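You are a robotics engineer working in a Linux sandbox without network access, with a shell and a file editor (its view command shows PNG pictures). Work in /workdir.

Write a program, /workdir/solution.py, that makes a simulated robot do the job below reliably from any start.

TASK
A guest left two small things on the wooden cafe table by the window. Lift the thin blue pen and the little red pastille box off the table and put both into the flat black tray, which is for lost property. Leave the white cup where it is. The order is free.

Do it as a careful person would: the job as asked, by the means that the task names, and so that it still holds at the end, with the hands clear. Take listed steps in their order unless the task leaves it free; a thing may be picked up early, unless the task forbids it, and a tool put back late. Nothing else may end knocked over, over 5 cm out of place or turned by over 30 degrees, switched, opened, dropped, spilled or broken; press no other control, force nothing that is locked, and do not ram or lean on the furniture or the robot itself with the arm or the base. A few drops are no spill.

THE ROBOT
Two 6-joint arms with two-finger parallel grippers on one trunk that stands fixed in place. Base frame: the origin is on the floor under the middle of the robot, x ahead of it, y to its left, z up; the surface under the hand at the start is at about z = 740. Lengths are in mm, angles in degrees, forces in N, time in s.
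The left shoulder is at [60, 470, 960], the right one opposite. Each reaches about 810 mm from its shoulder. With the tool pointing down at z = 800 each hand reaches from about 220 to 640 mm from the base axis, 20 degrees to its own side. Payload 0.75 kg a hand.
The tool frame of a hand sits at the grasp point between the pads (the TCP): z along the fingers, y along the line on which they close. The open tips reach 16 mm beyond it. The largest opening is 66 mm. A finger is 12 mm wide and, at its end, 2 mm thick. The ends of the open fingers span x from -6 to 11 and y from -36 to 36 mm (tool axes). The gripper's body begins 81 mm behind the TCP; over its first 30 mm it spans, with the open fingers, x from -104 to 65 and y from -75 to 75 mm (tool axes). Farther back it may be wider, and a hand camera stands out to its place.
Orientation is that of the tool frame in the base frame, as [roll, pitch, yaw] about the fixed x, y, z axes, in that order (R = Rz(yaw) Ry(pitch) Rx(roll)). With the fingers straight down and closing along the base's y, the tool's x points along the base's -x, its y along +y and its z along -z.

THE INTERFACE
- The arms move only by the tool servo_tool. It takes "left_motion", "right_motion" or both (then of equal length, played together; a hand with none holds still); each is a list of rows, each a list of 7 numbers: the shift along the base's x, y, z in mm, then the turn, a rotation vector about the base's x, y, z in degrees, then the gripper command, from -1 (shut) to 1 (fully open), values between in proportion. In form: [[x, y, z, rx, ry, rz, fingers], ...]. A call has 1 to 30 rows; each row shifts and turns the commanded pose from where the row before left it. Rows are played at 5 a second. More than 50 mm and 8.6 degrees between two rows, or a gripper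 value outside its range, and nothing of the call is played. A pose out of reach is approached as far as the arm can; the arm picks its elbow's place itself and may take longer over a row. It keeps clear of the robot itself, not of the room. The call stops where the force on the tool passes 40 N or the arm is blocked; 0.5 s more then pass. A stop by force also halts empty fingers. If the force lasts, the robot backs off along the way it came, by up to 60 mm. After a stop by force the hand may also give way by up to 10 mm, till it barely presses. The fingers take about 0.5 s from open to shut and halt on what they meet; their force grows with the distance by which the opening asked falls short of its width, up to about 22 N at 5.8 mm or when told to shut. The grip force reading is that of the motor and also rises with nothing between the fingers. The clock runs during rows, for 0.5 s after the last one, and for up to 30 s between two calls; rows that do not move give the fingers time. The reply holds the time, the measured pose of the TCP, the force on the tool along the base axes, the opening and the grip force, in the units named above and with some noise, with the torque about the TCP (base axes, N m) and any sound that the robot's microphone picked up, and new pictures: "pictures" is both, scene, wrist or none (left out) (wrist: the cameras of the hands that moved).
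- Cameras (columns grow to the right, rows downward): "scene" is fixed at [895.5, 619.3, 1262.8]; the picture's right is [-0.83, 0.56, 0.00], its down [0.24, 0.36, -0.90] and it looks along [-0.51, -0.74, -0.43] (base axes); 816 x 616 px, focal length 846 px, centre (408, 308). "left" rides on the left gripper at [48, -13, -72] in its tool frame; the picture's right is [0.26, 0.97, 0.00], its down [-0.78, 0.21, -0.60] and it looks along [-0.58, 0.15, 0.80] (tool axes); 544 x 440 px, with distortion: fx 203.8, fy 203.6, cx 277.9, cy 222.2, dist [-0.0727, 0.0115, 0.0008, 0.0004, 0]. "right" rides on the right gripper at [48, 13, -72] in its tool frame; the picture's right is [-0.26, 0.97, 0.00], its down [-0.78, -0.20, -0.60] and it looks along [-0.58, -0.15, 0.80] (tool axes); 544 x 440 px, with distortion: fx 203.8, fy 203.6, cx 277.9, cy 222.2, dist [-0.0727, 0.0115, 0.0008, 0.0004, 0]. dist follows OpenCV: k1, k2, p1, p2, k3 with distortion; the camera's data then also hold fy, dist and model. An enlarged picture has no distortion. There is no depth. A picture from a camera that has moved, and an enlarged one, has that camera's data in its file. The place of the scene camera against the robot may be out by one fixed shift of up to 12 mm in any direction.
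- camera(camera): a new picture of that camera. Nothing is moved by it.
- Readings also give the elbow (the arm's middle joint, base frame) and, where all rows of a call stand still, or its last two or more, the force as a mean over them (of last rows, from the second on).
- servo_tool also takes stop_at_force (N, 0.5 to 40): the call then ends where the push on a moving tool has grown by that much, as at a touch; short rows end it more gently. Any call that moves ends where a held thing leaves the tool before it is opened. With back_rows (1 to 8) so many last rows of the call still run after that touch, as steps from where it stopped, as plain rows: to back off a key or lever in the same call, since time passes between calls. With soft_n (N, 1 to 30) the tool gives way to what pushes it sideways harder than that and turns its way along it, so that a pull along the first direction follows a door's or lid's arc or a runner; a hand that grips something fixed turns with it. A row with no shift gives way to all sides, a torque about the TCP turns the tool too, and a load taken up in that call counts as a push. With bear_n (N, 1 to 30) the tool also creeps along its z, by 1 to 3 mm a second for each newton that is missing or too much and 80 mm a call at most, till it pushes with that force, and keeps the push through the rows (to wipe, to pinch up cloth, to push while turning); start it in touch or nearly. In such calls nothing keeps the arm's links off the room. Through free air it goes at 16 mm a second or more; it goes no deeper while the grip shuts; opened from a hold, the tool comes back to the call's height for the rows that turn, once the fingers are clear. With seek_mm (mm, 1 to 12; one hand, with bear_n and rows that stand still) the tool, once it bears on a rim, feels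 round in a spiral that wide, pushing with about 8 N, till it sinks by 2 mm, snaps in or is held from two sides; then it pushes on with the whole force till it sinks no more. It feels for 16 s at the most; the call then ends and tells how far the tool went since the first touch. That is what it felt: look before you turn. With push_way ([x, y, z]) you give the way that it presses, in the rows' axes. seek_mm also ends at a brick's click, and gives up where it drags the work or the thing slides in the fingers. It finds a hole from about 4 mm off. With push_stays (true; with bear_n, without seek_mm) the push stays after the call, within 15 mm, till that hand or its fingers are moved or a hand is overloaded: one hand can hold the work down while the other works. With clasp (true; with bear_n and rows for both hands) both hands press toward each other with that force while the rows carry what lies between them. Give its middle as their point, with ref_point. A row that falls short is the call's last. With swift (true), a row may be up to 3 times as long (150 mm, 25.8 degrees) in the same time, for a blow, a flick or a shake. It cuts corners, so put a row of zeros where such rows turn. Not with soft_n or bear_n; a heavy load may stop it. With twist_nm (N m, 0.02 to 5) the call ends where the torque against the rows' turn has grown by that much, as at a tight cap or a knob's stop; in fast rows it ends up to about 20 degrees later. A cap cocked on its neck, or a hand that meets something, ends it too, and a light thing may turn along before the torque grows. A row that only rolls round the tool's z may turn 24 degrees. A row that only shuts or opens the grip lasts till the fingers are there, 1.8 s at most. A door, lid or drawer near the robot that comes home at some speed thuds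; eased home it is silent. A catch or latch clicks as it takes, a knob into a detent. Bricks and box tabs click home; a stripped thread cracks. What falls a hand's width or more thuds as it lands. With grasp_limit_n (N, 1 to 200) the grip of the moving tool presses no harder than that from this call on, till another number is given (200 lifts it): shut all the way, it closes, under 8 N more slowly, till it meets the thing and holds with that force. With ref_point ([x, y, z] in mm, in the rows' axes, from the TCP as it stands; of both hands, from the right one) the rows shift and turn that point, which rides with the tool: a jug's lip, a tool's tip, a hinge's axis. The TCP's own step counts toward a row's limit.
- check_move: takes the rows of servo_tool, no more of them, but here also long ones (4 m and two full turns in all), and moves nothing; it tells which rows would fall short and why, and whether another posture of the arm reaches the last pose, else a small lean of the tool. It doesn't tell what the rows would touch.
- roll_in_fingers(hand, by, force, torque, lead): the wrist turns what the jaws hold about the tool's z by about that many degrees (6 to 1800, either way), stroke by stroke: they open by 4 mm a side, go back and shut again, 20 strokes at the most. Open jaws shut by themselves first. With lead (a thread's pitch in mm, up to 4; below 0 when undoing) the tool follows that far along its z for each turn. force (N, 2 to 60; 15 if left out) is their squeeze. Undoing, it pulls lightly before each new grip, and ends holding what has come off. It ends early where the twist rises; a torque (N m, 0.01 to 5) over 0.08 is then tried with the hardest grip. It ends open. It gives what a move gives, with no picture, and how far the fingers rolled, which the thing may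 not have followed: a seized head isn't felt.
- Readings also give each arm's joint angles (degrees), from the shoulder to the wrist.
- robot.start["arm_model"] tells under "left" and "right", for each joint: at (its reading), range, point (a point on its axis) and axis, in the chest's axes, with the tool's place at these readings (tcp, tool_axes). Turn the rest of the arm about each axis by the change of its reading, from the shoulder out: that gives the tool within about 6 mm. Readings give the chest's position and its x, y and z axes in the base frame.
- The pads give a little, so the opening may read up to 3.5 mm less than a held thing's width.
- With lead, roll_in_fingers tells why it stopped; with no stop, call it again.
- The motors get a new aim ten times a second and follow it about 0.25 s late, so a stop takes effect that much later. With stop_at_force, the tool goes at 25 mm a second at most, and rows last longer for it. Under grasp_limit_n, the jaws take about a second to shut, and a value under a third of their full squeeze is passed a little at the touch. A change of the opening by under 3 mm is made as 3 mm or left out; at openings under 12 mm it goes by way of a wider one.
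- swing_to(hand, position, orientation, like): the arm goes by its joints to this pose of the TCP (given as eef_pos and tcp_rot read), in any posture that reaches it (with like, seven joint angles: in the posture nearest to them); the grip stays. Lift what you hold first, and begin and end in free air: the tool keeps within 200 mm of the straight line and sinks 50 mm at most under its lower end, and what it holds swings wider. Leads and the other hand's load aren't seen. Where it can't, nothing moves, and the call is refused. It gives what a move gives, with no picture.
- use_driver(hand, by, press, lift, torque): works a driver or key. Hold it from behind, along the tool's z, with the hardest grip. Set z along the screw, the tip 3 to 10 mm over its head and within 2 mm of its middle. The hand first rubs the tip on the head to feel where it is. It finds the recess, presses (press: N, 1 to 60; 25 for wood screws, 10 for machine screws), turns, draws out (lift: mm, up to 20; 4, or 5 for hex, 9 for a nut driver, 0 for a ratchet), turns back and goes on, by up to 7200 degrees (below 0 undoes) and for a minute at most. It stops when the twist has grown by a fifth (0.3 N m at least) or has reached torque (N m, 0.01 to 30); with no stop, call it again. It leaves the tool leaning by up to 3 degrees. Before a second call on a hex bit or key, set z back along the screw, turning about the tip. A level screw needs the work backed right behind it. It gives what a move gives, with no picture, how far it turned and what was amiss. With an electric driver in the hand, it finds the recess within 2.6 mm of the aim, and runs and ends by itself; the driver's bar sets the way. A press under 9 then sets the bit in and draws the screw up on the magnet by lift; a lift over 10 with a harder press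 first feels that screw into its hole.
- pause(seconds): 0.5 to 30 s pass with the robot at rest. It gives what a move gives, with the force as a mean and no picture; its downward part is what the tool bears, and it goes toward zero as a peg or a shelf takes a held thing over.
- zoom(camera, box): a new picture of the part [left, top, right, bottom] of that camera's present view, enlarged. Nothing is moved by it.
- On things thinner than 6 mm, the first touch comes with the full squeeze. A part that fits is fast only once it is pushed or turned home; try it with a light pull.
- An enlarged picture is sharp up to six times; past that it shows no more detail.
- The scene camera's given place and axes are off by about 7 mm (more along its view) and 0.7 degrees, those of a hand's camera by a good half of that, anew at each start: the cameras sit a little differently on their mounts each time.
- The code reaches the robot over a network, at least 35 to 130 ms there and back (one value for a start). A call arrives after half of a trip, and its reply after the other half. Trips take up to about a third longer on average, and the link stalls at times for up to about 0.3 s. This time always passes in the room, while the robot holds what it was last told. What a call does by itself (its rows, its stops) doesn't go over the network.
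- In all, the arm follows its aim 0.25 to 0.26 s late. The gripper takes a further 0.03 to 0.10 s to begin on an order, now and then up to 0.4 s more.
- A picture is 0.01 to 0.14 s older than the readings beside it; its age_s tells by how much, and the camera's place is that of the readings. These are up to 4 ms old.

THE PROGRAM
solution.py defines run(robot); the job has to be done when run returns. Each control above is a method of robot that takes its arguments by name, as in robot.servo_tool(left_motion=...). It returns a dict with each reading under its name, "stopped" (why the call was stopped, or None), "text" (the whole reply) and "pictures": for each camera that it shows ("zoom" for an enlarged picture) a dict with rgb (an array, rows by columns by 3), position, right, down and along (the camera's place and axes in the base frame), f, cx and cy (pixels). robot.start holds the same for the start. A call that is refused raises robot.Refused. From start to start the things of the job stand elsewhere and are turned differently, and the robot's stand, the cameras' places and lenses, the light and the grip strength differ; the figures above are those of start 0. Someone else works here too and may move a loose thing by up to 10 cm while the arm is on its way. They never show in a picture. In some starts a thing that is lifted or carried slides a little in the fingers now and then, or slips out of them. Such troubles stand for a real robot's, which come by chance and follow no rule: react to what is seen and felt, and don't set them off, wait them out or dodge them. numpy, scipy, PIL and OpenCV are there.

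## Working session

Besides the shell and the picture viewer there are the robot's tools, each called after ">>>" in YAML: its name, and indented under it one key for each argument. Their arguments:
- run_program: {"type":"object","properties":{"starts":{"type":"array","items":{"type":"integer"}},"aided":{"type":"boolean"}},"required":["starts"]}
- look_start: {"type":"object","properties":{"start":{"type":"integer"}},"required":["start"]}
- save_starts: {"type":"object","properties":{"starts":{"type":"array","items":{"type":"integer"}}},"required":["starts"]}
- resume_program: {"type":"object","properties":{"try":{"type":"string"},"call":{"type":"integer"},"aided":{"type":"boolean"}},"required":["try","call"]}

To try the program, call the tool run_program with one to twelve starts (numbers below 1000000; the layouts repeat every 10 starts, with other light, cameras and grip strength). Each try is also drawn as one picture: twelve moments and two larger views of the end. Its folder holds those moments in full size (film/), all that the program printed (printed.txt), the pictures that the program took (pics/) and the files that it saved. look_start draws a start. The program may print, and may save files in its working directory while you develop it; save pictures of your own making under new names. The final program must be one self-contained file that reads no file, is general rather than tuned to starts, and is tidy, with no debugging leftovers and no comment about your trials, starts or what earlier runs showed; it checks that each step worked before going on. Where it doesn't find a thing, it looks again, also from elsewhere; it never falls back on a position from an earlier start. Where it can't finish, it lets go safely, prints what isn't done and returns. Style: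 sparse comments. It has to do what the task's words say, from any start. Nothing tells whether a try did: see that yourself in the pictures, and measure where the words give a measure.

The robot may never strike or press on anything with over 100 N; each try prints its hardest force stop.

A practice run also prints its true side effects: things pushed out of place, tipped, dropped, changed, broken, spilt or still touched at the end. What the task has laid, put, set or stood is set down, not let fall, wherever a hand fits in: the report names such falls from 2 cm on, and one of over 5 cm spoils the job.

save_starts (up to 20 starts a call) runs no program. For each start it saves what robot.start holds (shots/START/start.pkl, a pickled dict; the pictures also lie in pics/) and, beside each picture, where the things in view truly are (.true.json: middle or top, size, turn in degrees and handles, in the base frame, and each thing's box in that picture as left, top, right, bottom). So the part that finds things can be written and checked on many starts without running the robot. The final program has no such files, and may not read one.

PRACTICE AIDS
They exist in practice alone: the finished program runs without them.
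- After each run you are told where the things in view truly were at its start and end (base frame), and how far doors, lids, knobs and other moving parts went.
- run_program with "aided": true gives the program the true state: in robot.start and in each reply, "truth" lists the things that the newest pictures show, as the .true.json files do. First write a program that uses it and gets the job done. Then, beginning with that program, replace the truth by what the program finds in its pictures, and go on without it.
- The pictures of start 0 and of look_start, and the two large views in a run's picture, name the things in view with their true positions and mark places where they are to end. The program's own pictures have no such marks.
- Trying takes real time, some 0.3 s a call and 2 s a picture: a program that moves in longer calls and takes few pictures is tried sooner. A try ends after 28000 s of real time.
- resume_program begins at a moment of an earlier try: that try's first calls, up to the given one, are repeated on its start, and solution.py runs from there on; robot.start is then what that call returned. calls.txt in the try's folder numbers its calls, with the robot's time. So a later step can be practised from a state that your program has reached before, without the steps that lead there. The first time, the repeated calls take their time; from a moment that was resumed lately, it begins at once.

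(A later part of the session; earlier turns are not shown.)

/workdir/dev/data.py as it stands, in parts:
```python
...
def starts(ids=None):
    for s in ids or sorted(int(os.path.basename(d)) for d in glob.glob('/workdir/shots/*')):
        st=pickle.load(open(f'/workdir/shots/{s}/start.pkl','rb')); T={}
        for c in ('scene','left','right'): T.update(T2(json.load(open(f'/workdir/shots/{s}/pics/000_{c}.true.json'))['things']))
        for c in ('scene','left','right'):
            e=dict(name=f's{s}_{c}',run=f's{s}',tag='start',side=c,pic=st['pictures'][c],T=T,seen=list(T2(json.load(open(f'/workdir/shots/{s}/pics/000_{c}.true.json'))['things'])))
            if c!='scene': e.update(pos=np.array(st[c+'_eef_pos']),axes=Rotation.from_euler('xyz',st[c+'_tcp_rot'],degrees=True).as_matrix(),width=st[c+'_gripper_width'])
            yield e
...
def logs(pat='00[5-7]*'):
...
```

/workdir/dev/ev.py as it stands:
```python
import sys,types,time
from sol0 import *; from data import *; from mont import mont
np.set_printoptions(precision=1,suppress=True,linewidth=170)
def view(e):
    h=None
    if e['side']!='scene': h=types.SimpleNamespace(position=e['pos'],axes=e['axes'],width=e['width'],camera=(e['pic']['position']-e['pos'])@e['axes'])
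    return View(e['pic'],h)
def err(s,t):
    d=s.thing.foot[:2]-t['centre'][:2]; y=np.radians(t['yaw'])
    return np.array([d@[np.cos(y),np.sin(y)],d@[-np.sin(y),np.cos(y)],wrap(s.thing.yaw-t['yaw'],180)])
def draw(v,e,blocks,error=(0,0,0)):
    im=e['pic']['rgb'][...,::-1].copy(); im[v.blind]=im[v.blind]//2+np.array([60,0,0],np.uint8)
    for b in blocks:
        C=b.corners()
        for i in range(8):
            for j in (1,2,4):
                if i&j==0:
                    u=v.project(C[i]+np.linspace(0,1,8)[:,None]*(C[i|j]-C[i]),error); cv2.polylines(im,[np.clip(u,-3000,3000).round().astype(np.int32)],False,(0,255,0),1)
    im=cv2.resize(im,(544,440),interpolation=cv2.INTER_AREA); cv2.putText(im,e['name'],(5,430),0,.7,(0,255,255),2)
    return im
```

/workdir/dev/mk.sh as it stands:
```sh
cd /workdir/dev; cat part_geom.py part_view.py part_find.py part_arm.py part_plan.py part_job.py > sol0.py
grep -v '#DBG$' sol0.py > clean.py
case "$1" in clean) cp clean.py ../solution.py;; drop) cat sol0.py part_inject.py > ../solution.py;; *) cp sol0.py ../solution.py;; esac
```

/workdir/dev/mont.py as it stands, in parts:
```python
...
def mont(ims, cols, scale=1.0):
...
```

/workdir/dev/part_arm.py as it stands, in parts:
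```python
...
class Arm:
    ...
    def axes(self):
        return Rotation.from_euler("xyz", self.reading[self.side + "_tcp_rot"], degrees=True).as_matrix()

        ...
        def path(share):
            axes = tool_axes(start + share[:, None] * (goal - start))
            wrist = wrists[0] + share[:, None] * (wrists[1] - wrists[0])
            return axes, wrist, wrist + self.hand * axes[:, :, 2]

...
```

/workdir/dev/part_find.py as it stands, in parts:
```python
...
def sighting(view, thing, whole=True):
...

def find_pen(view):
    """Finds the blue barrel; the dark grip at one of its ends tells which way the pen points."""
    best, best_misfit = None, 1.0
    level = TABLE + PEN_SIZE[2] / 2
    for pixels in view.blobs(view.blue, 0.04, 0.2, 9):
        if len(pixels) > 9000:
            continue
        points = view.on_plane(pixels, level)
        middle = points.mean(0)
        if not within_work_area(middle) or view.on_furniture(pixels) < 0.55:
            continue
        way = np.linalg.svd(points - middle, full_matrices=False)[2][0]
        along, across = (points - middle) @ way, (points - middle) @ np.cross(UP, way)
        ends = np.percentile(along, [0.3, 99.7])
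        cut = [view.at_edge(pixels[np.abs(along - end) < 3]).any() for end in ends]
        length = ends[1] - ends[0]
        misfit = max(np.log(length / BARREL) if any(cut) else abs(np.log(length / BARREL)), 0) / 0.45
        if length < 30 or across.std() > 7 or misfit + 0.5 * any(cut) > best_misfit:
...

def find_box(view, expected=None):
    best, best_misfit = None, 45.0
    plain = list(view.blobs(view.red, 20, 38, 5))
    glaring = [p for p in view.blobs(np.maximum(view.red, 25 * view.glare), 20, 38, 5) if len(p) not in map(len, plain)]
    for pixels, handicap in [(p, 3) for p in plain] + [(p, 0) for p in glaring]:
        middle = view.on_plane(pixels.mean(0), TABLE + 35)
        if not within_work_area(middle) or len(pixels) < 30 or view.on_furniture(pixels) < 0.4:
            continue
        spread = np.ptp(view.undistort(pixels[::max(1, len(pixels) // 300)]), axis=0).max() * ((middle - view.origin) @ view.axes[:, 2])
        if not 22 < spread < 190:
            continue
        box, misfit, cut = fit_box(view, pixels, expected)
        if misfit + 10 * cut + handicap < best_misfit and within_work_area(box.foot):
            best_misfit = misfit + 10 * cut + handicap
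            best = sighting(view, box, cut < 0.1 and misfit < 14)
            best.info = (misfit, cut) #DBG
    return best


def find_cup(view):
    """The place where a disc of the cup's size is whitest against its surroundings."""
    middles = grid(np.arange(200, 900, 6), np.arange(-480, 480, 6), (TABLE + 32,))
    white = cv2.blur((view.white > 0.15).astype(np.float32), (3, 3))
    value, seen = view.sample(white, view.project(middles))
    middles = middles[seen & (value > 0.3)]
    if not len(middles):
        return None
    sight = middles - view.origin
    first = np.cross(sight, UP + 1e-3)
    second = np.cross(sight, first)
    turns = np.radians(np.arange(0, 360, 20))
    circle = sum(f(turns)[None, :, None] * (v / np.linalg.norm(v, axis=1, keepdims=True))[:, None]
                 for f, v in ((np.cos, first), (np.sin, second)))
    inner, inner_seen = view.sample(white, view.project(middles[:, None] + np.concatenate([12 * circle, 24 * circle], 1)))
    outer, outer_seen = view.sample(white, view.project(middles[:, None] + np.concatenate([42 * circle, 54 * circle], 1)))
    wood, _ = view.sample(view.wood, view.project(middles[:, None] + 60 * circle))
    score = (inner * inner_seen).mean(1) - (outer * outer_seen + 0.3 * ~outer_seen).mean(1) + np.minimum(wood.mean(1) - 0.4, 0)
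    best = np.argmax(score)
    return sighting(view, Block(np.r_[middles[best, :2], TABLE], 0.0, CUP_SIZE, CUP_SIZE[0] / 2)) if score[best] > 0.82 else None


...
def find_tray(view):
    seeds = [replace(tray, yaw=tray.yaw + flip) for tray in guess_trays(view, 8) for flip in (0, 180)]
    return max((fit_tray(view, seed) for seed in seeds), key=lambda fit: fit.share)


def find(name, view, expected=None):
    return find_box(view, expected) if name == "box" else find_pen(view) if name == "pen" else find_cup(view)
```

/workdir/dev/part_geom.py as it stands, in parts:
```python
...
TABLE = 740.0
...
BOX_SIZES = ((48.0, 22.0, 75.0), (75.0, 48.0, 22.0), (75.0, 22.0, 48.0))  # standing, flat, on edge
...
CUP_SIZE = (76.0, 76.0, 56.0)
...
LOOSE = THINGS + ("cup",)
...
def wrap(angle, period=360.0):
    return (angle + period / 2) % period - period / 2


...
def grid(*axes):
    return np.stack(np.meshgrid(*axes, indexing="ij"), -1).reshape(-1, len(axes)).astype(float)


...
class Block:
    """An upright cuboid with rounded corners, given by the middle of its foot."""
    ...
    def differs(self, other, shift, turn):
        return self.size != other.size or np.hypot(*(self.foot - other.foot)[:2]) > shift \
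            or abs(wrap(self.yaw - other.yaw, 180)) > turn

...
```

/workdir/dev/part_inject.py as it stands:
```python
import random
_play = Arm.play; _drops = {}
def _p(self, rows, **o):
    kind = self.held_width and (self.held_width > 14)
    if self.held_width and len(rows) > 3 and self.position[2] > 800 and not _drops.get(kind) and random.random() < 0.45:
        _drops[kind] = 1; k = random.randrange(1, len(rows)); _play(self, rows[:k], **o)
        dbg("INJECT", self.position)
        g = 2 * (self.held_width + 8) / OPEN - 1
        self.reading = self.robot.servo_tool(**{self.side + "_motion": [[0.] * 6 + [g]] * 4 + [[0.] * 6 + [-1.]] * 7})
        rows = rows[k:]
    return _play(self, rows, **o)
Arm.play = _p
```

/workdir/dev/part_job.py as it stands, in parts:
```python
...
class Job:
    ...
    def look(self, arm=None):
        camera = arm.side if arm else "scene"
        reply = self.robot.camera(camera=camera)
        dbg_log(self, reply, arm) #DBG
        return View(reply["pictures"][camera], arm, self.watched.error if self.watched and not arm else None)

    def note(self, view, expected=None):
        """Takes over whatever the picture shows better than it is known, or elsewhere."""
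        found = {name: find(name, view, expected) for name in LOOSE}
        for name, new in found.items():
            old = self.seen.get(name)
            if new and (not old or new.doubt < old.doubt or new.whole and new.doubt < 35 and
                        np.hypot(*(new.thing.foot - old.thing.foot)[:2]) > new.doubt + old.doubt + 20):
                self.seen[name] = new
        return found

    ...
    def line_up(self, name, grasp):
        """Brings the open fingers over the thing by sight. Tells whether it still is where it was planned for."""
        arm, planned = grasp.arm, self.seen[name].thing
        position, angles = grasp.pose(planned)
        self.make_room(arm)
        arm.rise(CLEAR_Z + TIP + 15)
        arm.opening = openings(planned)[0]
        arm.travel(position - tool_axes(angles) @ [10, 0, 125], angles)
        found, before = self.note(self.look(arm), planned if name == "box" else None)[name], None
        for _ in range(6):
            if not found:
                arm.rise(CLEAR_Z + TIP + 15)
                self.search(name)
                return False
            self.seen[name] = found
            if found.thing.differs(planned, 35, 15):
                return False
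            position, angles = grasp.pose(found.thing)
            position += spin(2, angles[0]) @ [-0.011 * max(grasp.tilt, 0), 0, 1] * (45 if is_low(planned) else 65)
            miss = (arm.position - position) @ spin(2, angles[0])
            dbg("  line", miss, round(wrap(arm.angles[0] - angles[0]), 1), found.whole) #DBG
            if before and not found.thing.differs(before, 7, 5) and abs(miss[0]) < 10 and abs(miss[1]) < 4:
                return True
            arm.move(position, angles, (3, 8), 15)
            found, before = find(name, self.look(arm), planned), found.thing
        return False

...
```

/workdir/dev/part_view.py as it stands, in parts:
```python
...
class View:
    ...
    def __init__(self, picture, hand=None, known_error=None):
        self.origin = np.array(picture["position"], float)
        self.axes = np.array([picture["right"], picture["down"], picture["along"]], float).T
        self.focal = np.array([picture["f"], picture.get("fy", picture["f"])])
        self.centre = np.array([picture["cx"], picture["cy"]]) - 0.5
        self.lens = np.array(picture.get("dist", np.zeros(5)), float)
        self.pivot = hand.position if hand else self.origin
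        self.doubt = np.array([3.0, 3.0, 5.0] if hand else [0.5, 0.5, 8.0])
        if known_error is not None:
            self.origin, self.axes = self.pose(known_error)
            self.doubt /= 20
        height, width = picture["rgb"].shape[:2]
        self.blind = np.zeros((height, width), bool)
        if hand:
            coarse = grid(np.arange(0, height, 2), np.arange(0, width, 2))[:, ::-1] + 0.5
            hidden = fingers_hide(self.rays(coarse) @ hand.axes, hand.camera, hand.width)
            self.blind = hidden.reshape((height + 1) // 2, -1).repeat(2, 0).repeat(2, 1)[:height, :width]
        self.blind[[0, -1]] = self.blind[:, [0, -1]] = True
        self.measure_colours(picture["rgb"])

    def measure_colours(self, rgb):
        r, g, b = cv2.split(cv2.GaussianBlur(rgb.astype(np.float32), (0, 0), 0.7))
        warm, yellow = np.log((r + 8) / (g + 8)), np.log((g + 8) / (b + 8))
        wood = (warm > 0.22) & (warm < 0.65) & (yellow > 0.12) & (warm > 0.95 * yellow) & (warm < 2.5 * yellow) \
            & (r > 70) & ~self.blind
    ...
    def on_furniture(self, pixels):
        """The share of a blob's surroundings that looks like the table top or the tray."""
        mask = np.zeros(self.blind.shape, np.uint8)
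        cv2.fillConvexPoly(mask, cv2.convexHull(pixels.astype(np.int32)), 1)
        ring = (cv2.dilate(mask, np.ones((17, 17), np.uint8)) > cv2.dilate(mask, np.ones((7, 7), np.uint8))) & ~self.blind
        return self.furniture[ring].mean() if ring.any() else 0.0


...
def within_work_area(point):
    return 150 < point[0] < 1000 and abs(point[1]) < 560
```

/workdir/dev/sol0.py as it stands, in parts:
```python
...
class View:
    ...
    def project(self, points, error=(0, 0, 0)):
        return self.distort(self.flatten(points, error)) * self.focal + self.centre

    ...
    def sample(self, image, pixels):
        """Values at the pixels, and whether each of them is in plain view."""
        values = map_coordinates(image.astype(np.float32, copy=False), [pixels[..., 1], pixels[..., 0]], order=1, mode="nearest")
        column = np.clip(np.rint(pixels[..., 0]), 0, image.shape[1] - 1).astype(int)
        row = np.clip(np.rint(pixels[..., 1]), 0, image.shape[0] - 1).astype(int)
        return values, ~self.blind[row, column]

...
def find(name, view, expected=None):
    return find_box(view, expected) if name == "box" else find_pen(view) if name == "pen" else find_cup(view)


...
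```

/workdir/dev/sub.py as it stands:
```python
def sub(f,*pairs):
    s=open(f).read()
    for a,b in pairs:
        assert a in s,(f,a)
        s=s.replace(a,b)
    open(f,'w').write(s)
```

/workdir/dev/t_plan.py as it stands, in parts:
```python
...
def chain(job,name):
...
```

>>> run_program:
  starts: [30,35,38,36,134,103,115,129,118,138]
  aided: true

```text
start 30: the program ran to its end; ended at 300 s after 256 calls; force stops 0; side effects: none; picture: runs/018_start30/film.png
truly, at the start (base frame, mm): pen middle [328.0, 65.0, 745.0], turned 36.0 degrees; letter tray middle [626.0, 52.0, 772.0], turned 173.0 degrees; rosehip pastille box middle [502.0, -175.0, 777.0], turned 103.0 degrees; espresso cup middle [526.0, -271.0, 768.0], turned -90.0 degrees
truly, at the end (base frame, mm): pen middle [632.0, 124.0, 748.0], turned 130.0 degrees; letter tray middle [624.0, 52.0, 772.0], turned 173.0 degrees; rosehip pastille box middle [595.0, 71.0, 768.0], turned -132.0 degrees; espresso cup middle [526.0, -271.0, 768.0], turned -90.0 degrees
box: it slipped out of the fingers
The pen and the pastille box are in the tray.

start 35: the program ran to its end; ended at 236 s after 199 calls; force stops 0; side effects: none; picture: runs/018_start35/film.png
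truly, at the start (base frame, mm): pen middle [314.0, 168.0, 745.0], turned -6.0 degrees; letter tray middle [706.0, 176.0, 772.0], turned -93.0 degrees; rosehip pastille box middle [469.0, -64.0, 777.0], turned -163.0 degrees; espresso cup middle [520.0, -157.0, 768.0], turned -90.0 degrees
truly, at the end (base frame, mm): pen middle [662.0, 193.0, 749.0], turned 37.0 degrees; letter tray middle [706.0, 176.0, 772.0], turned -93.0 degrees; rosehip pastille box middle [603.0, 234.0, 781.0], turned 6.0 degrees; espresso cup middle [520.0, -157.0, 768.0], turned -90.0 degrees
The pen and the pastille box are in the tray.

start 38: the program ran to its end; ended at 198 s after 160 calls; force stops 0; side effects: none; picture: runs/018_start38/film.png
truly, at the start (base frame, mm): pen middle [358.0, 274.0, 745.0], turned -89.0 degrees; letter tray middle [720.0, 224.0, 772.0], turned 149.0 degrees; rosehip pastille box middle [320.0, -49.0, 777.0], turned 176.0 degrees; espresso cup middle [547.0, -121.0, 768.0], turned -90.0 degrees
truly, at the end (base frame, mm): pen middle [689.0, 136.0, 748.0], turned 169.0 degrees; letter tray middle [720.0, 225.0, 772.0], turned 149.0 degrees; rosehip pastille box middle [648.0, 202.0, 781.0], turned 155.0 degrees; espresso cup middle [547.0, -121.0, 768.0], turned -90.0 degrees
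The pen and the pastille box are in the tray.

start 36: the program ran to its end; ended at 248 s after 216 calls; force stops 0; side effects: none; picture: runs/018_start36/film.png
truly, at the start (base frame, mm): pen middle [266.0, 65.0, 745.0], turned -12.0 degrees; letter tray middle [591.0, 137.0, 772.0], turned -9.0 degrees; rosehip pastille box middle [399.0, -54.0, 777.0], turned -73.0 degrees; espresso cup middle [483.0, -271.0, 768.0], turned -90.0 degrees
truly, at the end (base frame, mm): pen middle [582.0, 195.0, 748.0], turned -139.0 degrees; letter tray middle [590.0, 137.0, 772.0], turned -9.0 degrees; rosehip pastille box middle [539.0, 82.0, 781.0], turned -19.0 degrees; espresso cup middle [483.0, -271.0, 768.0], turned -90.0 degrees
The pen and the pastille box are in the tray.

start 134: the program ran to its end; ended at 258 s after 219 calls; force stops 0; side effects: none; picture: runs/018_start134/film.png
truly, at the start (base frame, mm): pen middle [287.0, 145.0, 745.0], turned -77.0 degrees; letter tray middle [628.0, 100.0, 772.0], turned 12.0 degrees; rosehip pastille box middle [333.0, -189.0, 777.0], turned -171.0 degrees; espresso cup middle [520.0, -251.0, 768.0], turned -90.0 degrees
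truly, at the end (base frame, mm): pen middle [626.0, 158.0, 748.0], turned -112.0 degrees; letter tray middle [628.0, 100.0, 772.0], turned 12.0 degrees; rosehip pastille box middle [564.0, 197.0, 781.0], turned -83.0 degrees; espresso cup middle [520.0, -251.0, 768.0], turned -90.0 degrees
The pen and the pastille box are in the tray.

start 103: the program ran to its end; ended at 176 s after 149 calls; force stops 1, the hardest at 40 N; side effects: none; picture: runs/018_start103/film.png
truly, at the start (base frame, mm): pen middle [311.0, 179.0, 745.0], turned -110.0 degrees; letter tray middle [619.0, 124.0, 772.0], turned 5.0 degrees; rosehip pastille box middle [421.0, -74.0, 777.0], turned 91.0 degrees; espresso cup middle [426.0, -171.0, 768.0], turned -90.0 degrees
truly, at the end (base frame, mm): pen middle [606.0, 186.0, 750.0], turned -48.0 degrees; letter tray middle [620.0, 124.0, 772.0], turned 5.0 degrees; rosehip pastille box middle [599.0, 104.0, 781.0], turned 131.0 degrees; espresso cup middle [426.0, -171.0, 768.0], turned -90.0 degrees
The pen and the pastille box are in the tray.

start 115: the program ran to its end; ended at 244 s after 213 calls; force stops 0; side effects: none; picture: runs/018_start115/film.png
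truly, at the start (base frame, mm): pen middle [314.0, 168.0, 745.0], turned -6.0 degrees; letter tray middle [706.0, 176.0, 772.0], turned -93.0 degrees; rosehip pastille box middle [469.0, -64.0, 777.0], turned -163.0 degrees; espresso cup middle [520.0, -157.0, 768.0], turned -90.0 degrees
truly, at the end (base frame, mm): pen middle [674.0, 202.0, 748.0], turned -39.0 degrees; letter tray middle [706.0, 176.0, 772.0], turned -93.0 degrees; rosehip pastille box middle [622.0, 159.0, 781.0], turned -24.0 degrees; espresso cup middle [520.0, -157.0, 768.0], turned -90.0 degrees
The pen and the pastille box are in the tray.

start 129: the program ran to its end; ended at 177 s after 163 calls; force stops 0; side effects: none; picture: runs/018_start129/film.png
truly, at the start (base frame, mm): pen middle [281.0, 57.0, 745.0], turned -127.0 degrees; letter tray middle [571.0, 34.0, 772.0], turned 162.0 degrees; rosehip pastille box middle [401.0, -215.0, 777.0], turned -177.0 degrees; espresso cup middle [471.0, -271.0, 768.0], turned -90.0 degrees
truly, at the end (base frame, mm): pen middle [558.0, 40.0, 749.0], turned -71.0 degrees; letter tray middle [571.0, 34.0, 772.0], turned 162.0 degrees; rosehip pastille box middle [507.0, -32.0, 781.0], turned -99.0 degrees; espresso cup middle [471.0, -271.0, 768.0], turned -90.0 degrees
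The pen and the pastille box are in the tray.

start 118: the program ran to its end; ended at 817 s after 503 calls; force stops 0; side effects: none; picture: runs/018_start118/film.png
truly, at the start (base frame, mm): pen middle [358.0, 274.0, 745.0], turned -89.0 degrees; letter tray middle [720.0, 224.0, 772.0], turned 149.0 degrees; rosehip pastille box middle [320.0, -49.0, 777.0], turned 176.0 degrees; espresso cup middle [547.0, -121.0, 768.0], turned -90.0 degrees
truly, at the end (base frame, mm): pen middle [358.0, 274.0, 745.0], turned -89.0 degrees; letter tray middle [720.0, 224.0, 773.0], turned 149.0 degrees; rosehip pastille box middle [649.0, 148.0, 781.0], turned 140.0 degrees; espresso cup middle [547.0, -121.0, 768.0], turned -90.0 degrees
cup: the cup is not to be seen
pen: the pen is not to be seen
pen: the pen is not to be seen
pen: the pen is not to be seen
pen: the pen is not to be seen
pen: the pen is not to be seen
pen: the pen is not to be seen
pen: the pen is not to be seen
pen: the pen is not to be seen
pen: the pen is not to be seen
pen: the pen is not to be seen
Not done: the pen has not been set down in the tray.

start 138: the program ran to its end; ended at 171 s after 151 calls; force stops 0; side effects: none; picture: runs/018_start138/film.png
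truly, at the start (base frame, mm): pen middle [358.0, 274.0, 745.0], turned -89.0 degrees; letter tray middle [720.0, 224.0, 772.0], turned 149.0 degrees; rosehip pastille box middle [320.0, -49.0, 777.0], turned 176.0 degrees; espresso cup middle [547.0, -121.0, 768.0], turned -90.0 degrees
truly, at the end (base frame, mm): pen middle [692.0, 145.0, 748.0], turned 170.0 degrees; letter tray middle [720.0, 224.0, 772.0], turned 149.0 degrees; rosehip pastille box middle [670.0, 223.0, 781.0], turned 155.0 degrees; espresso cup middle [547.0, -121.0, 768.0], turned -90.0 degrees
The pen and the pastille box are in the tray.
```

```bash
cd /workdir/dev && python3 - <<'E'
from ev import *
L=[e for e in starts([118])]+[e for e in logs('018_start118')][:16]
ims=[]
for e in L[:3]+[e for e in L[3:] if e['side']!='scene'][:6]:
    v=view(e); ims.append(draw(v,e,[s.thing for s in (find(n,v) for n in LOOSE) if s]))
    px=v.project(np.array(e['T']['pen']['centre'])).astype(int); H,W=v.blue.shape
    if 20<px[0]<W-20 and 20<px[1]<H-20:
        w=(slice(px[1]-20,px[1]+20),slice(px[0]-20,px[0]+20)); k=np.unravel_index(v.blue[w].argmax(),(40,40)); print(e['name'],v.blue[w].max().round(2),e['pic']['rgb'][w][k],np.median(e['pic']['rgb'][w].reshape(-1,3),0),v.wood.mean().round(2),v.furniture[w].mean())
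cv2.imwrite('m1.png',mont(ims,3,.85))
E
```

```text
s118_scene 0.52 [18 28 49] [127.  95.  73.] 0.24 0.990625
s118_left 0.45 [ 52  69 100] [118.  83.  55.] 0.11 0.436875
s118_right 0.34 [103 117 155] [121.  80.  53.] 0.19 1.0
18s118_1__look_at -0.09 [17 15 14] [35. 28. 21.] 0.08 0.999375
18s118_2__look_at 0.4 [ 75  94 127] [120.  85.  57.] 0.08 0.315
```

View /workdir/dev/m1.png

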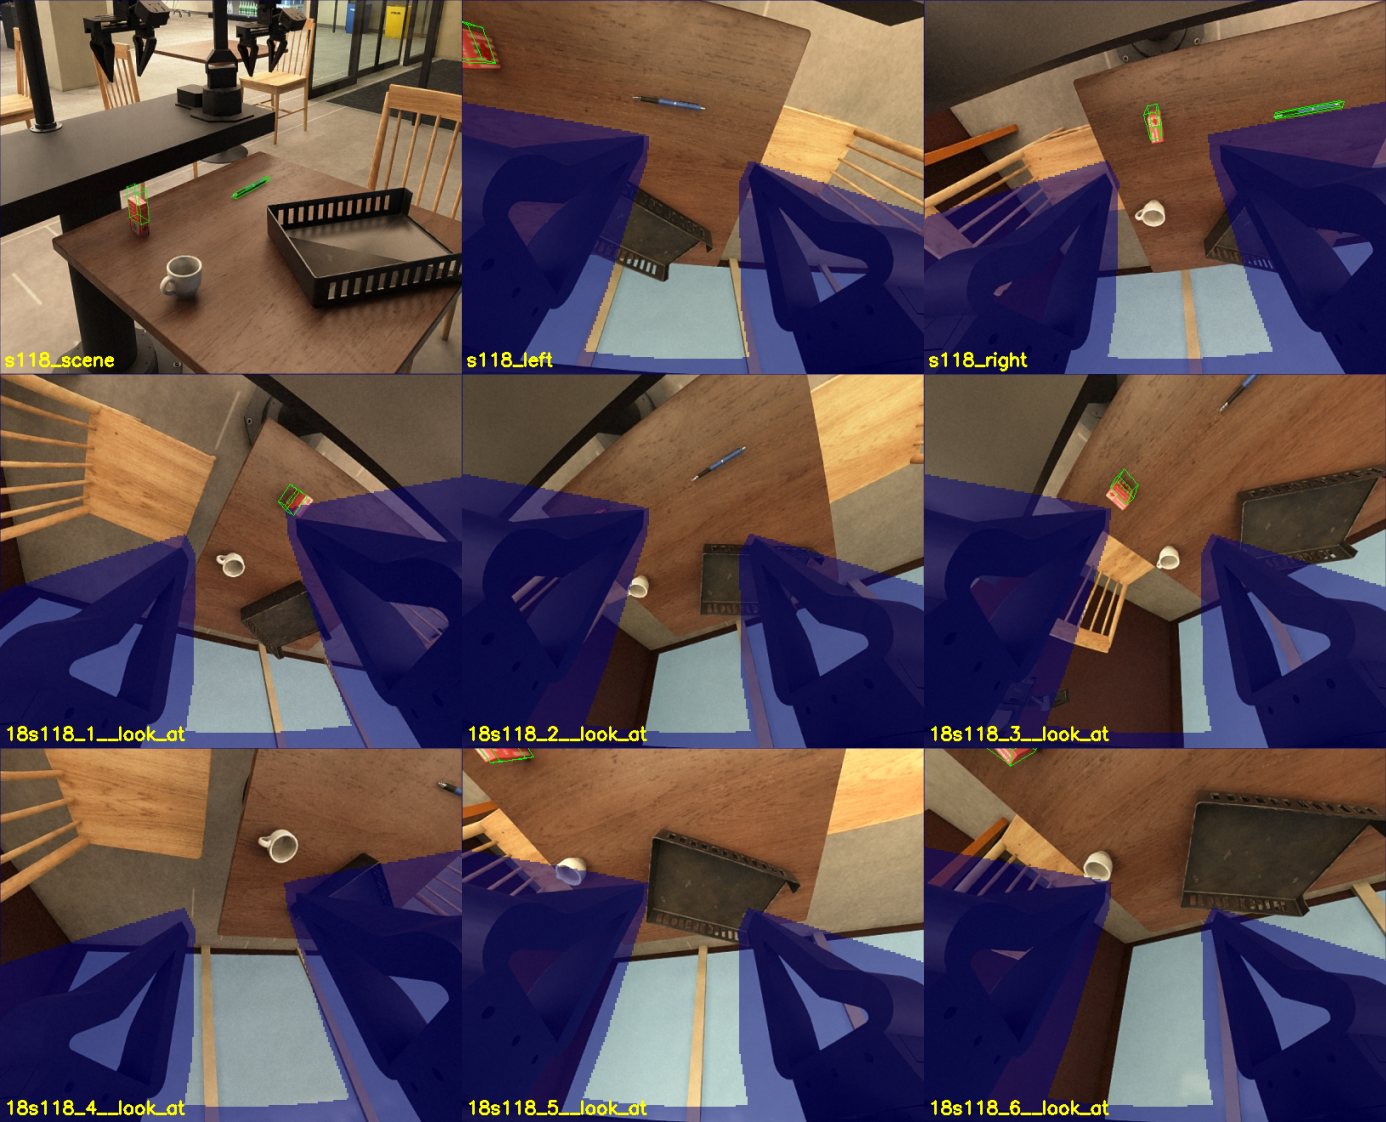

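```bash
cd /workdir/dev && cat > t_col.py <<'E'
from ev import *
R=[]
for e in starts():
    v=view(e); rgb=cv2.GaussianBlur(e['pic']['rgb'].astype(np.float32),(0,0),.7); r,g,b=cv2.split(rgb)
    warm,yellow=np.log((r+8)/(g+8)),np.log((g+8)/(b+8))
    px=v.project(grid(np.arange(240,660,10),np.arange(-260,300,10),(TABLE,)))
    (w,seen),(y,_),(rr,_)=v.sample(warm,px),v.sample(yellow,px),v.sample(r,px)
    k=seen&(w>0.17)&(w<0.7)&(y>0.05)&(rr>50)
    row=[np.median(w[k]),np.median(y[k]),np.median(rr[k]),k.sum(),np.nan,np.nan,np.nan]
    if 'cup' in e['T']:
        p=v.project(np.array(e['T']['cup']['centre'])).astype(int); H,W=r.shape
        if 25<p[0]<W-25 and 25<p[1]<H-25 and not v.blind[p[1]-25:p[1]+25,p[0]-25:p[0]+25].any():
            s=(slice(p[1]-25,p[1]+25),slice(p[0]-25,p[0]+25)); m=(b[s]>np.percentile(b[s],92))&(r[s]<250)
            if m.sum()>20: row[4:]=np.median(warm[s][m]),np.median(yellow[s][m]),np.median(r[s][m])
    R.append((e['name'],e['side'],*row))
pickle.dump(R,open('col.pkl','wb'))
np.set_printoptions(precision=2)
for side in ('scene','wrist'):
    A=np.array([r[2:] for r in R if (r[1]=='scene')==(side=='scene')],float); print(side); print(np.nanpercentile(A,[0,5,50,95,100],axis=0)); print('ratio',np.percentile(A[:,1]/A[:,0],[0,5,50,95,100]))
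    k=np.isfinite(A[:,4]); print('cup-table',np.percentile(A[k,4:6]-A[k,:2],[0,10,50,90,100],axis=0).T, np.corrcoef(A[k,1],A[k,5])[0,1], np.corrcoef(A[k,0],A[k,4])[0,1])
im=np.full((600,600,3),255,np.uint8)
for r in R:
    c=(0,0,255) if r[1]=='scene' else (255,0,0)
    cv2.circle(im,(int(r[2]*1000+50),int(550-r[3]*1000)),3,c,-1)
    if np.isfinite(r[6]): cv2.circle(im,(int(r[6]*1000+50),int(550-r[7]*1000)),3,c,1)
for t in range(6): cv2.line(im,(50+100*t,0),(50+100*t,600),(200,200,200)); cv2.line(im,(0,550-100*t),(600,550-100*t),(200,200,200))
cv2.imwrite('m1.png',im)
E
python3 t_col.py
```

```text
scene
[[   0.2     0.13   99.88  896.      0.01    0.02  134.55]
 [   0.23    0.17  107.21 1230.6     0.02    0.05  153.7 ]
 [   0.3     0.22  148.01 1717.      0.06    0.09  229.66]
 [   0.42    0.33  184.52 2061.55    0.16    0.16  245.27]
 [   0.45    0.38  210.41 2229.      0.18    0.17  249.12]]
ratio [0.5  0.58 0.75 0.89 0.98]
cup-table [[-0.42 -0.29 -0.24 -0.17 -0.06]
 [-0.29 -0.19 -0.12 -0.07 -0.04]] 0.14128840804160073 -0.07851615538653335
wrist
[[   0.31    0.21   87.95  620.      0.      0.02  195.08]
 [   0.35    0.25  103.97  814.3     0.02    0.03  205.04]
 [   0.4     0.3   127.9  1370.5     0.05    0.08  239.36]
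 [   0.44    0.34  163.97 1575.05    0.08    0.14  246.98]
 [   0.48    0.43  179.95 1627.      0.1     0.15  248.35]]
ratio [0.6  0.65 0.75 0.86 1.06]
cup-table [[-0.38 -0.37 -0.33 -0.28 -0.26]
 [-0.26 -0.24 -0.21 -0.18 -0.17]] 0.7827571227826103 0.4284483720327343
```

View /workdir/dev/m1.png

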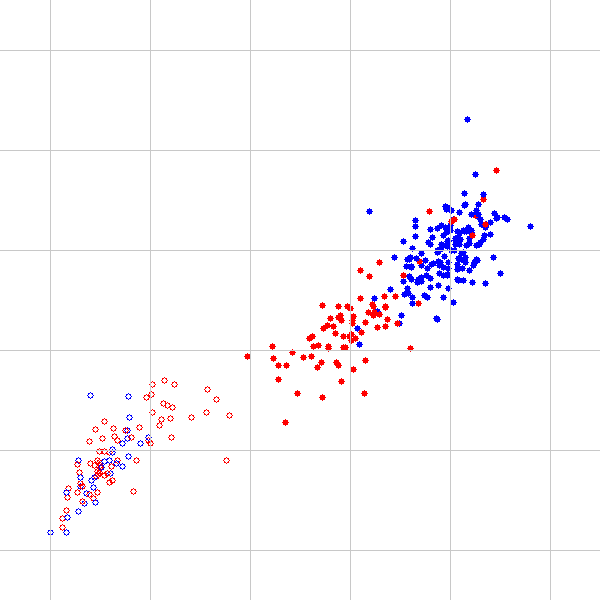

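```bash
cd /workdir/dev && python3 - <<'E'
from sub import sub
sub('part_view.py',
('''        self.measure_colours(picture["rgb"])

    def measure_colours(self, rgb):
        r, g, b = cv2.split(cv2.GaussianBlur(rgb.astype(np.float32), (0, 0), 0.7))
        warm, yellow = np.log((r + 8) / (g + 8)), np.log((g + 8) / (b + 8))
''','''        self.measure_colours(*self.balanced(picture["rgb"]))

    def balanced(self, rgb):
        """The colour channels, with the blue one scaled so that the table has the hue of its wood."""
        r, g, b = cv2.split(cv2.GaussianBlur(rgb.astype(np.float32), (0, 0), 0.7))
        pixels = self.project(grid(np.arange(240, 660, 8), np.arange(-260, 300, 8), (TABLE,)))
        (red, seen), (green, _), (blue, _) = (self.sample(channel + 8, pixels) for channel in (r, g, b))
        warm, yellow = np.log(red / green), np.log(green / blue)
        brown = seen & (warm > 0.2) & (warm < 0.7) & (yellow > 0.03) & (red > 70)
        cast = np.median((yellow - 0.75 * warm)[brown]) if brown.sum() > 50 else 0.0
        return r, g, b * np.float32(np.exp(1.1 * np.clip(cast, -0.25, 0.25)))

    def measure_colours(self, r, g, b):
        warm, yellow = np.log((r + 8) / (g + 8)), np.log((g + 8) / (b + 8))
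'''))
sub('part_find.py',
('''def find_pen(view):''','''def plausible(view, pixels, middle, expected):
    near = expected and np.hypot(*(middle - expected.foot)[:2]) < 60
    return within_work_area(middle) and (near or view.on_furniture(pixels) > 0.5)


def find_pen(view, expected):'''),
('if not within_work_area(middle) or view.on_furniture(pixels) < 0.55:','if not plausible(view, pixels, middle, expected):'),
('if not within_work_area(middle) or len(pixels) < 30 or view.on_furniture(pixels) < 0.4:','if len(pixels) < 30 or not plausible(view, pixels, middle, expected):'),
('def find_box(view, expected=None):','def find_box(view, expected):'),
('''    return find_box(view, expected) if name == "box" else find_pen(view) if name == "pen" else find_cup(view)''',
'''    if name == "cup":
        return find_cup(view)
    return find_pen(view, expected) if name == "pen" else find_box(view, expected)'''))
sub('part_job.py',('def note(self, view, expected=None):','def note(self, view):'),('find(name, view, expected) for name in LOOSE','find(name, view) for name in LOOSE'),
('''        found, before = self.note(self.look(arm), planned if name == "box" else None)[name], None
''','''        view = self.look(arm)
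        self.note(view)
        found, before = find(name, view, planned), None
'''))
E
sh mk.sh; OMP_NUM_THREADS=1 python3 t_find.py '01[01348]*'
cat > t_stress.py <<'E'
from ev import *
from multiprocessing import Pool
def spoil(e,rng):
    x=e['pic']['rgb'].astype(np.float32)/255; gains=np.exp(rng.normal(0,.045,3)); bright=np.exp(rng.uniform(-.3,.2)); gamma=np.exp(rng.normal(0,.08))
    x=cv2.GaussianBlur(x,(0,0),rng.uniform(.1,.9)); x=np.clip(x*gains*bright,0,1)**gamma+rng.normal(0,rng.uniform(0,.02),x.shape)
    e=dict(e); e['pic']=dict(e['pic'],rgb=np.clip(x*255,0,255).astype(np.uint8)); return e,np.r_[gains,bright,gamma].round(2).tolist()
def job(src):
    out=[]; rng=np.random.default_rng(abs(hash(str(src)))%1000 if False else sum(map(ord,str(src)))*7+SEED)
    for k,e in enumerate(starts([src]) if isinstance(src,int) else logs(src)):
        if k>45: break
        if e['side']=='scene':
            if e['tag']!='start': continue
            f,p=spoil(e,rng); b=find_tray(view(f)); t=e['T']['tray']; d=np.hypot(*(b.tray.foot[:2]-t['centre'][:2]))
            out.append(('tray',d<38 and abs(wrap(b.tray.yaw-t['yaw'],180))<5 and b.share>.5,e['name'],p,round(d),round(b.share,2))); continue
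        if not e['tag'].endswith(('start','look_at','line_up')): continue
        f,p=spoil(e,rng); v,w=view(e),view(f)
        for n in LOOSE:
            a=find(n,v); ex=a.thing if a and e['tag']==n+'_line_up' else None
            if ex: a=find(n,v,ex)
            b=find(n,w,ex)
            if a and a.whole and a.doubt<35:
                d=b and round(np.hypot(*(a.thing.foot-b.thing.foot)[:2]))
                out.append((n,bool(b) and d<max(a.doubt,10) and (n=='cup' or not a.thing.differs(b.thing,99,12 if ex else 25)),e['name'],p,d))
            elif b and b.doubt<45 and n in e['T'] and np.hypot(*(b.thing.foot[:2]-e['T'][n]['centre'][:2]))>b.doubt*1.3+25: out.append((n,False,e['name'],p,'FP'))
    return out
SEED=int(sys.argv[1])
if __name__=='__main__':
    ids=sorted(int(os.path.basename(d)) for d in glob.glob('/workdir/shots/*'))
    runs=[r.split('/')[-1] for r in sorted(glob.glob('/workdir/runs/01[48]*'))]
    with Pool(2) as p: R=sum(p.map(job,ids+runs,1),[])
    for n in ('tray',)+LOOSE:
        Q=[r for r in R if r[0]==n]; bad=[r for r in Q if not r[1]]; print(n,len(bad),'of',len(Q))
        for r in bad[:9]: print('   ',*r[2:])
E
time OMP_NUM_THREADS=1 python3 t_stress.py 0
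```

```text
pen scene found 0.92 wrist 0.66
  FP [('14s46_16_box_line_up', (371, 222, False)), ('18s118_156__look_at', (621, 105, False)), ('18s118_166_pen_line_up', (592, 180, False)), ('18s118_188__look_at', (617, 106, False))]
  FN ['14s36_57_pen_line_up', '18s115_2_pen_line_up']
box scene found 0.94 wrist 0.68
  FP [('s0_scene', (98, 43, np.True_)), ('s10_scene', (274, 93, np.True_)), ('s13_scene', (187, 63, np.False_)), ('s18_scene', (111, 58, np.True_)), ('s36_scene', (147, 93, np.False_)), ('s38_scene', (142, 66, np.True_)), ('s110_scene', (104, 43, np.False_)), ('s130_scene', (119, 49, np.True_)), ('s140_scene', (133, 55, np.False_))]
  FN []
cup scene found 0.21 wrist 0.27
  FP [('s100_scene', (315, 60, True)), ('s109_scene', (154, 38, True)), ('11s4_30_view', (113, 45, True)), ('14s34_1_pen_line_up', (118, 65, True)), ('14s36_59__look_at', (305, 59, True)), ('14s37_3_pen_take', (253, 45, True))]
  FN []
no sighting at start [(6, 'cup'), (16, 'cup'), (32, 'cup'), (36, 'cup'), (106, 'cup'), (111, 'cup'), (116, 'cup'), (121, 'cup'), (126, 'cup'), (129, 'cup'), (132, 'cup'), (136, 'cup'), (142, 'cup')]
tray 1 of 80
    s115_scene [1.01, 0.92, 0.94, 0.81, 1.0] 11 0.41
pen 7 of 233
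    s13_left [0.95, 1.01, 1.01, 0.95, 0.9] None
    s16_left [1.06, 0.88, 0.96, 1.08, 0.96] None
    s102_left [1.0, 1.05, 1.03, 1.09, 1.16] None
    s107_right [0.96, 1.05, 1.01, 0.75, 0.9] None
    s142_right [0.93, 1.01, 1.05, 0.89, 0.99] None
    14s36_23_pen_line_up [0.97, 1.07, 1.02, 0.88, 0.99] 13
    14s36_33__look_at [0.93, 0.98, 1.0, 0.97, 0.96] None
box 31 of 182
    s4_right [0.97, 0.94, 0.93, 0.81, 0.93] 28
    s11_right [0.95, 1.09, 0.95, 1.14, 0.98] None
    s12_right [1.0, 1.01, 0.97, 1.14, 0.93] 37
    s13_right [0.98, 0.94, 0.97, 1.03, 0.98] 14
    s30_right [1.0, 1.01, 0.97, 1.14, 0.93] 59
    s34_left [1.06, 0.88, 0.96, 1.08, 0.96] FP
    s100_right [1.08, 0.94, 0.97, 0.92, 1.19] 23
    s102_right [0.99, 0.94, 1.06, 0.83, 1.0] 15
    s103_right [1.04, 0.98, 1.01, 1.01, 0.89] 19
cup 18 of 83
    s7_right [0.99, 0.89, 1.03, 1.08, 0.92] None
    s10_right [1.04, 1.11, 0.96, 1.22, 1.13] None
    s100_right [1.08, 0.94, 0.97, 0.92, 1.19] None
    s113_right [1.07, 1.07, 0.96, 1.08, 1.05] None
    s114_right [1.03, 1.0, 1.04, 1.0, 1.09] None
    s123_right [1.03, 1.0, 1.04, 1.0, 1.09] None
    s127_right [1.02, 0.97, 0.98, 0.96, 1.02] None
    s128_right [0.96, 1.12, 1.07, 1.06, 1.02] None
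    s130_right [1.04, 0.98, 1.01, 1.01, 0.89] None
real	1m47.363s
user	3m28.470s
sys	0m1.711s
```

```bash
cd /workdir/dev && python3 - <<'E'
from sub import sub
sub('t_stress.py',("        for r in bad[:9]: print('   ',*r[2:])","        for r in [r for r in bad if r[2][0]!='s' or n=='tray'][:12]: print('   ',*r[2:])"))
sub('part_find.py',('''    return sighting(view, Block(np.r_[middles[best, :2], TABLE], 0.0, CUP_SIZE''','''    view.cup = (score[best], middles[best]) #DBG
    return sighting(view, Block(np.r_[middles[best, :2], TABLE], 0.0, CUP_SIZE'''))
E
sh mk.sh; OMP_NUM_THREADS=1 python3 t_stress.py 1; cat > t_cup.py <<'E'
from t_stress import *
def job(src):
    out=[]; rng=np.random.default_rng(sum(map(ord,str(src)))*7+SEED)
    for k,e in enumerate(starts([src]) if isinstance(src,int) else logs(src)):
        if k>45: break
        if e['side']=='scene' or not e['tag'].endswith(('start','look_at','line_up')): continue
        for sp in (0,1):
            v=view(spoil(e,rng)[0] if sp else e); v.cup=None; find_cup(v); c=np.array(e['T']['cup']['centre'])
            ring=v.project(c+grid((-25,25),(-25,25),(-20,20))); vis=v.sample(v.blind,ring)[1].all() and (c-v.origin)@v.axes[:,2]>50
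            td=sighting(v,Block(np.r_[c[:2],TABLE],0,CUP_SIZE)).doubt
            if v.cup: s=sighting(v,Block(np.r_[v.cup[1][:2],TABLE],0,CUP_SIZE)); out.append((sp,vis and td<45,v.cup[0],np.hypot(*(v.cup[1]-c)[:2])<s.doubt*1.3+30,s.doubt,e['name']))
            else: out.append((sp,vis and td<45,0,False,99,e['name']))
    return out
if __name__=='__main__':
    ids=sorted(int(os.path.basename(d)) for d in glob.glob('/workdir/shots/*'))
    runs=[r.split('/')[-1] for r in sorted(glob.glob('/workdir/runs/01[48]*'))]
    with Pool(2) as p: R=sum(p.map(job,ids+runs,1),[])
    np.set_printoptions(precision=2)
    for sp in (0,1):
        Q=[r for r in R if r[0]==sp]
        print('true',np.percentile([r[2]*r[3] for r in Q if r[1]],[0,2,5,10,25,50]),sum(r[1] for r in Q),'false',np.sort([r[2] for r in Q if not r[3] and r[4]<45])[::-1][:12])
E
OMP_NUM_THREADS=1 python3 t_cup.py 2
```

```text
tray 1 of 80
    s115_scene [0.98, 1.03, 1.07, 1.1, 0.88] 13 0.47
pen 8 of 233
    14s36_29__look_at [0.96, 1.03, 1.02, 0.86, 0.96] None
    14s36_33__look_at [0.96, 0.99, 0.96, 0.83, 0.86] None
    14s38_15__look_at [0.94, 1.04, 0.94, 0.87, 1.0] None
    18s118_45__look_at [1.05, 1.16, 0.99, 0.83, 1.0] None
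box 30 of 183
    14s26_12_box_line_up [1.0, 0.96, 0.99, 0.85, 1.02] 15
    14s31_9_box_line_up [1.07, 1.03, 1.08, 0.75, 1.17] 20
    14s31_11_box_line_up [1.03, 0.99, 1.02, 0.81, 0.9] None
    14s32_16_box_line_up [1.03, 1.01, 1.0, 1.09, 0.91] 11
    14s34_6_pen_line_up [1.1, 1.05, 0.97, 0.87, 1.0] FP
    14s34_14_box_line_up [0.99, 0.99, 0.98, 1.17, 1.04] 19
    14s37_10_box_line_up [0.95, 1.05, 1.0, 0.92, 1.09] 11
    18s103_15_box_line_up [0.99, 0.98, 1.07, 1.19, 0.98] 4
    18s115_4__look_at [1.04, 1.04, 0.96, 0.91, 0.94] FP
    18s118_40__look_at [1.0, 1.06, 1.03, 1.17, 0.92] 13
    18s129_13_box_line_up [1.02, 1.0, 0.97, 0.76, 1.0] None
    18s129_14_box_line_up [1.09, 1.01, 1.08, 0.98, 0.97] 21
cup 11 of 83
    14s30_24__look_at [0.98, 0.9, 0.96, 0.82, 0.98] None
    14s34_15_box_line_up [0.97, 1.08, 0.96, 1.11, 1.03] None
    14s35_18_box_line_up [0.98, 0.96, 1.0, 1.2, 0.99] None
    14s46_5__look_at [1.01, 0.96, 1.06, 0.83, 1.0] None
    18s129_15_box_line_up [0.95, 0.87, 0.94, 0.9, 1.07] None
    18s30_18__look_at [1.03, 0.92, 1.04, 1.18, 0.97] None
true [0.   0.   0.5  0.63 0.88 0.93] 93 false [0.8  0.79 0.77 0.76 0.74 0.73 0.71 0.71 0.7  0.7  0.7  0.69]
true [0.   0.   0.   0.42 0.73 0.91] 93 false [0.8  0.75 0.75 0.75 0.74 0.73 0.72 0.71 0.71 0.71 0.7  0.69]
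```

```bash
cd /workdir/dev && cat > t_box.py <<'E'
from ev import *
import itertools
cases={'14s26_12_box_line_up':[1.0,0.96,0.99,0.85,1.02],'14s31_9_box_line_up':[1.07,1.03,1.08,0.75,1.17],'14s31_11_box_line_up':[1.03,0.99,1.02,0.81,0.9],'14s34_14_box_line_up':[0.99,0.99,0.98,1.17,1.04],'18s129_13_box_line_up':[1.02,1.0,0.97,0.76,1.0],'18s129_14_box_line_up':[1.09,1.01,1.08,0.98,0.97],'18s115_4__look_at':[1.04,1.04,0.96,0.91,0.94],'14s37_10_box_line_up':[0.95,1.05,1.0,0.92,1.09]}
ims=[]
for e in itertools.chain(*[logs(r) for r in ('014_start26','014_start3[147]','018_start129','018_start115')]):
    if e['name'] not in cases: continue
    p=cases[e['name']]; f=dict(e); f['pic']=dict(e['pic'],rgb=(255*np.clip(e['pic']['rgb']/255*p[:3]*p[3],0,1)**p[4]).astype(np.uint8))
    c=view(e).project(np.array(e['T']['box']['centre'])).astype(int); c=np.clip(c,[90,90],[454,350]); s=(slice(c[1]-90,c[1]+90),slice(c[0]-90,c[0]+90)); row=[]
    for g in (e,f):
        v=view(g); b=find('box',v,Block(np.array(e['T']['box']['centre']),0,BOX_SIZES[0])); im=draw(v,g,[b.thing] if b else [])
        m=np.dstack([v.glare*255,(v.red>20)*160+(v.red>38)*90,(v.red>10)*200]).astype(np.uint8); row+=[im[s],m[s]]
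        print(e['name'],b and (err(b,e['T']['box']),round(b.info[0],1)),end=' ')
    print(); ims.append(np.hstack(row))
cv2.imwrite('m1.png',mont(ims,2,1.1))
E
python3 t_box.py
```

```text
14s26_12_box_line_up (array([ 0.3, -1.3,  0.6]), np.float64(1.1)) 14s26_12_box_line_up (array([ 0.2, -1.4,  0.5]), np.float64(1.0)) 
14s31_9_box_line_up (array([ 4.5, -3.8, -3.5]), np.float64(2.3)) 14s31_9_box_line_up (array([ 9.3, -3.1, -4.8]), np.float64(6.1)) 
14s31_11_box_line_up (array([-8.5, -4.2, -2.1]), np.float64(2.5)) 14s31_11_box_line_up (array([-36.9,  -3.5,  -0.4]), np.float64(27.4)) 
14s34_14_box_line_up (array([ 5.4, -3.9, -1.5]), np.float64(1.4)) 14s34_14_box_line_up (array([ 4.9, -3.8, -1.3]), np.float64(1.4)) 
14s37_10_box_line_up (array([ 10.5, -13.8,   7.3]), np.float64(1.5)) 14s37_10_box_line_up (array([  8.3, -12.8,   7. ]), np.float64(1.1)) 
18s129_13_box_line_up (array([12.7, -2. , -3.6]), np.float64(2.1)) 18s129_13_box_line_up (array([11.6, -1.7, -3.9]), np.float64(1.8)) 
18s129_14_box_line_up (array([ 7.6,  1.3, -4.2]), np.float64(1.7)) 18s129_14_box_line_up (array([ 7.7,  1.3, -4.1]), np.float64(1.8)) 
18s115_4__look_at (array([-15. , -14.2,  -3. ]), np.float64(1.2)) 18s115_4__look_at (array([-18.7,  -3.1,  -3.1]), np.float64(1.8)) 
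```

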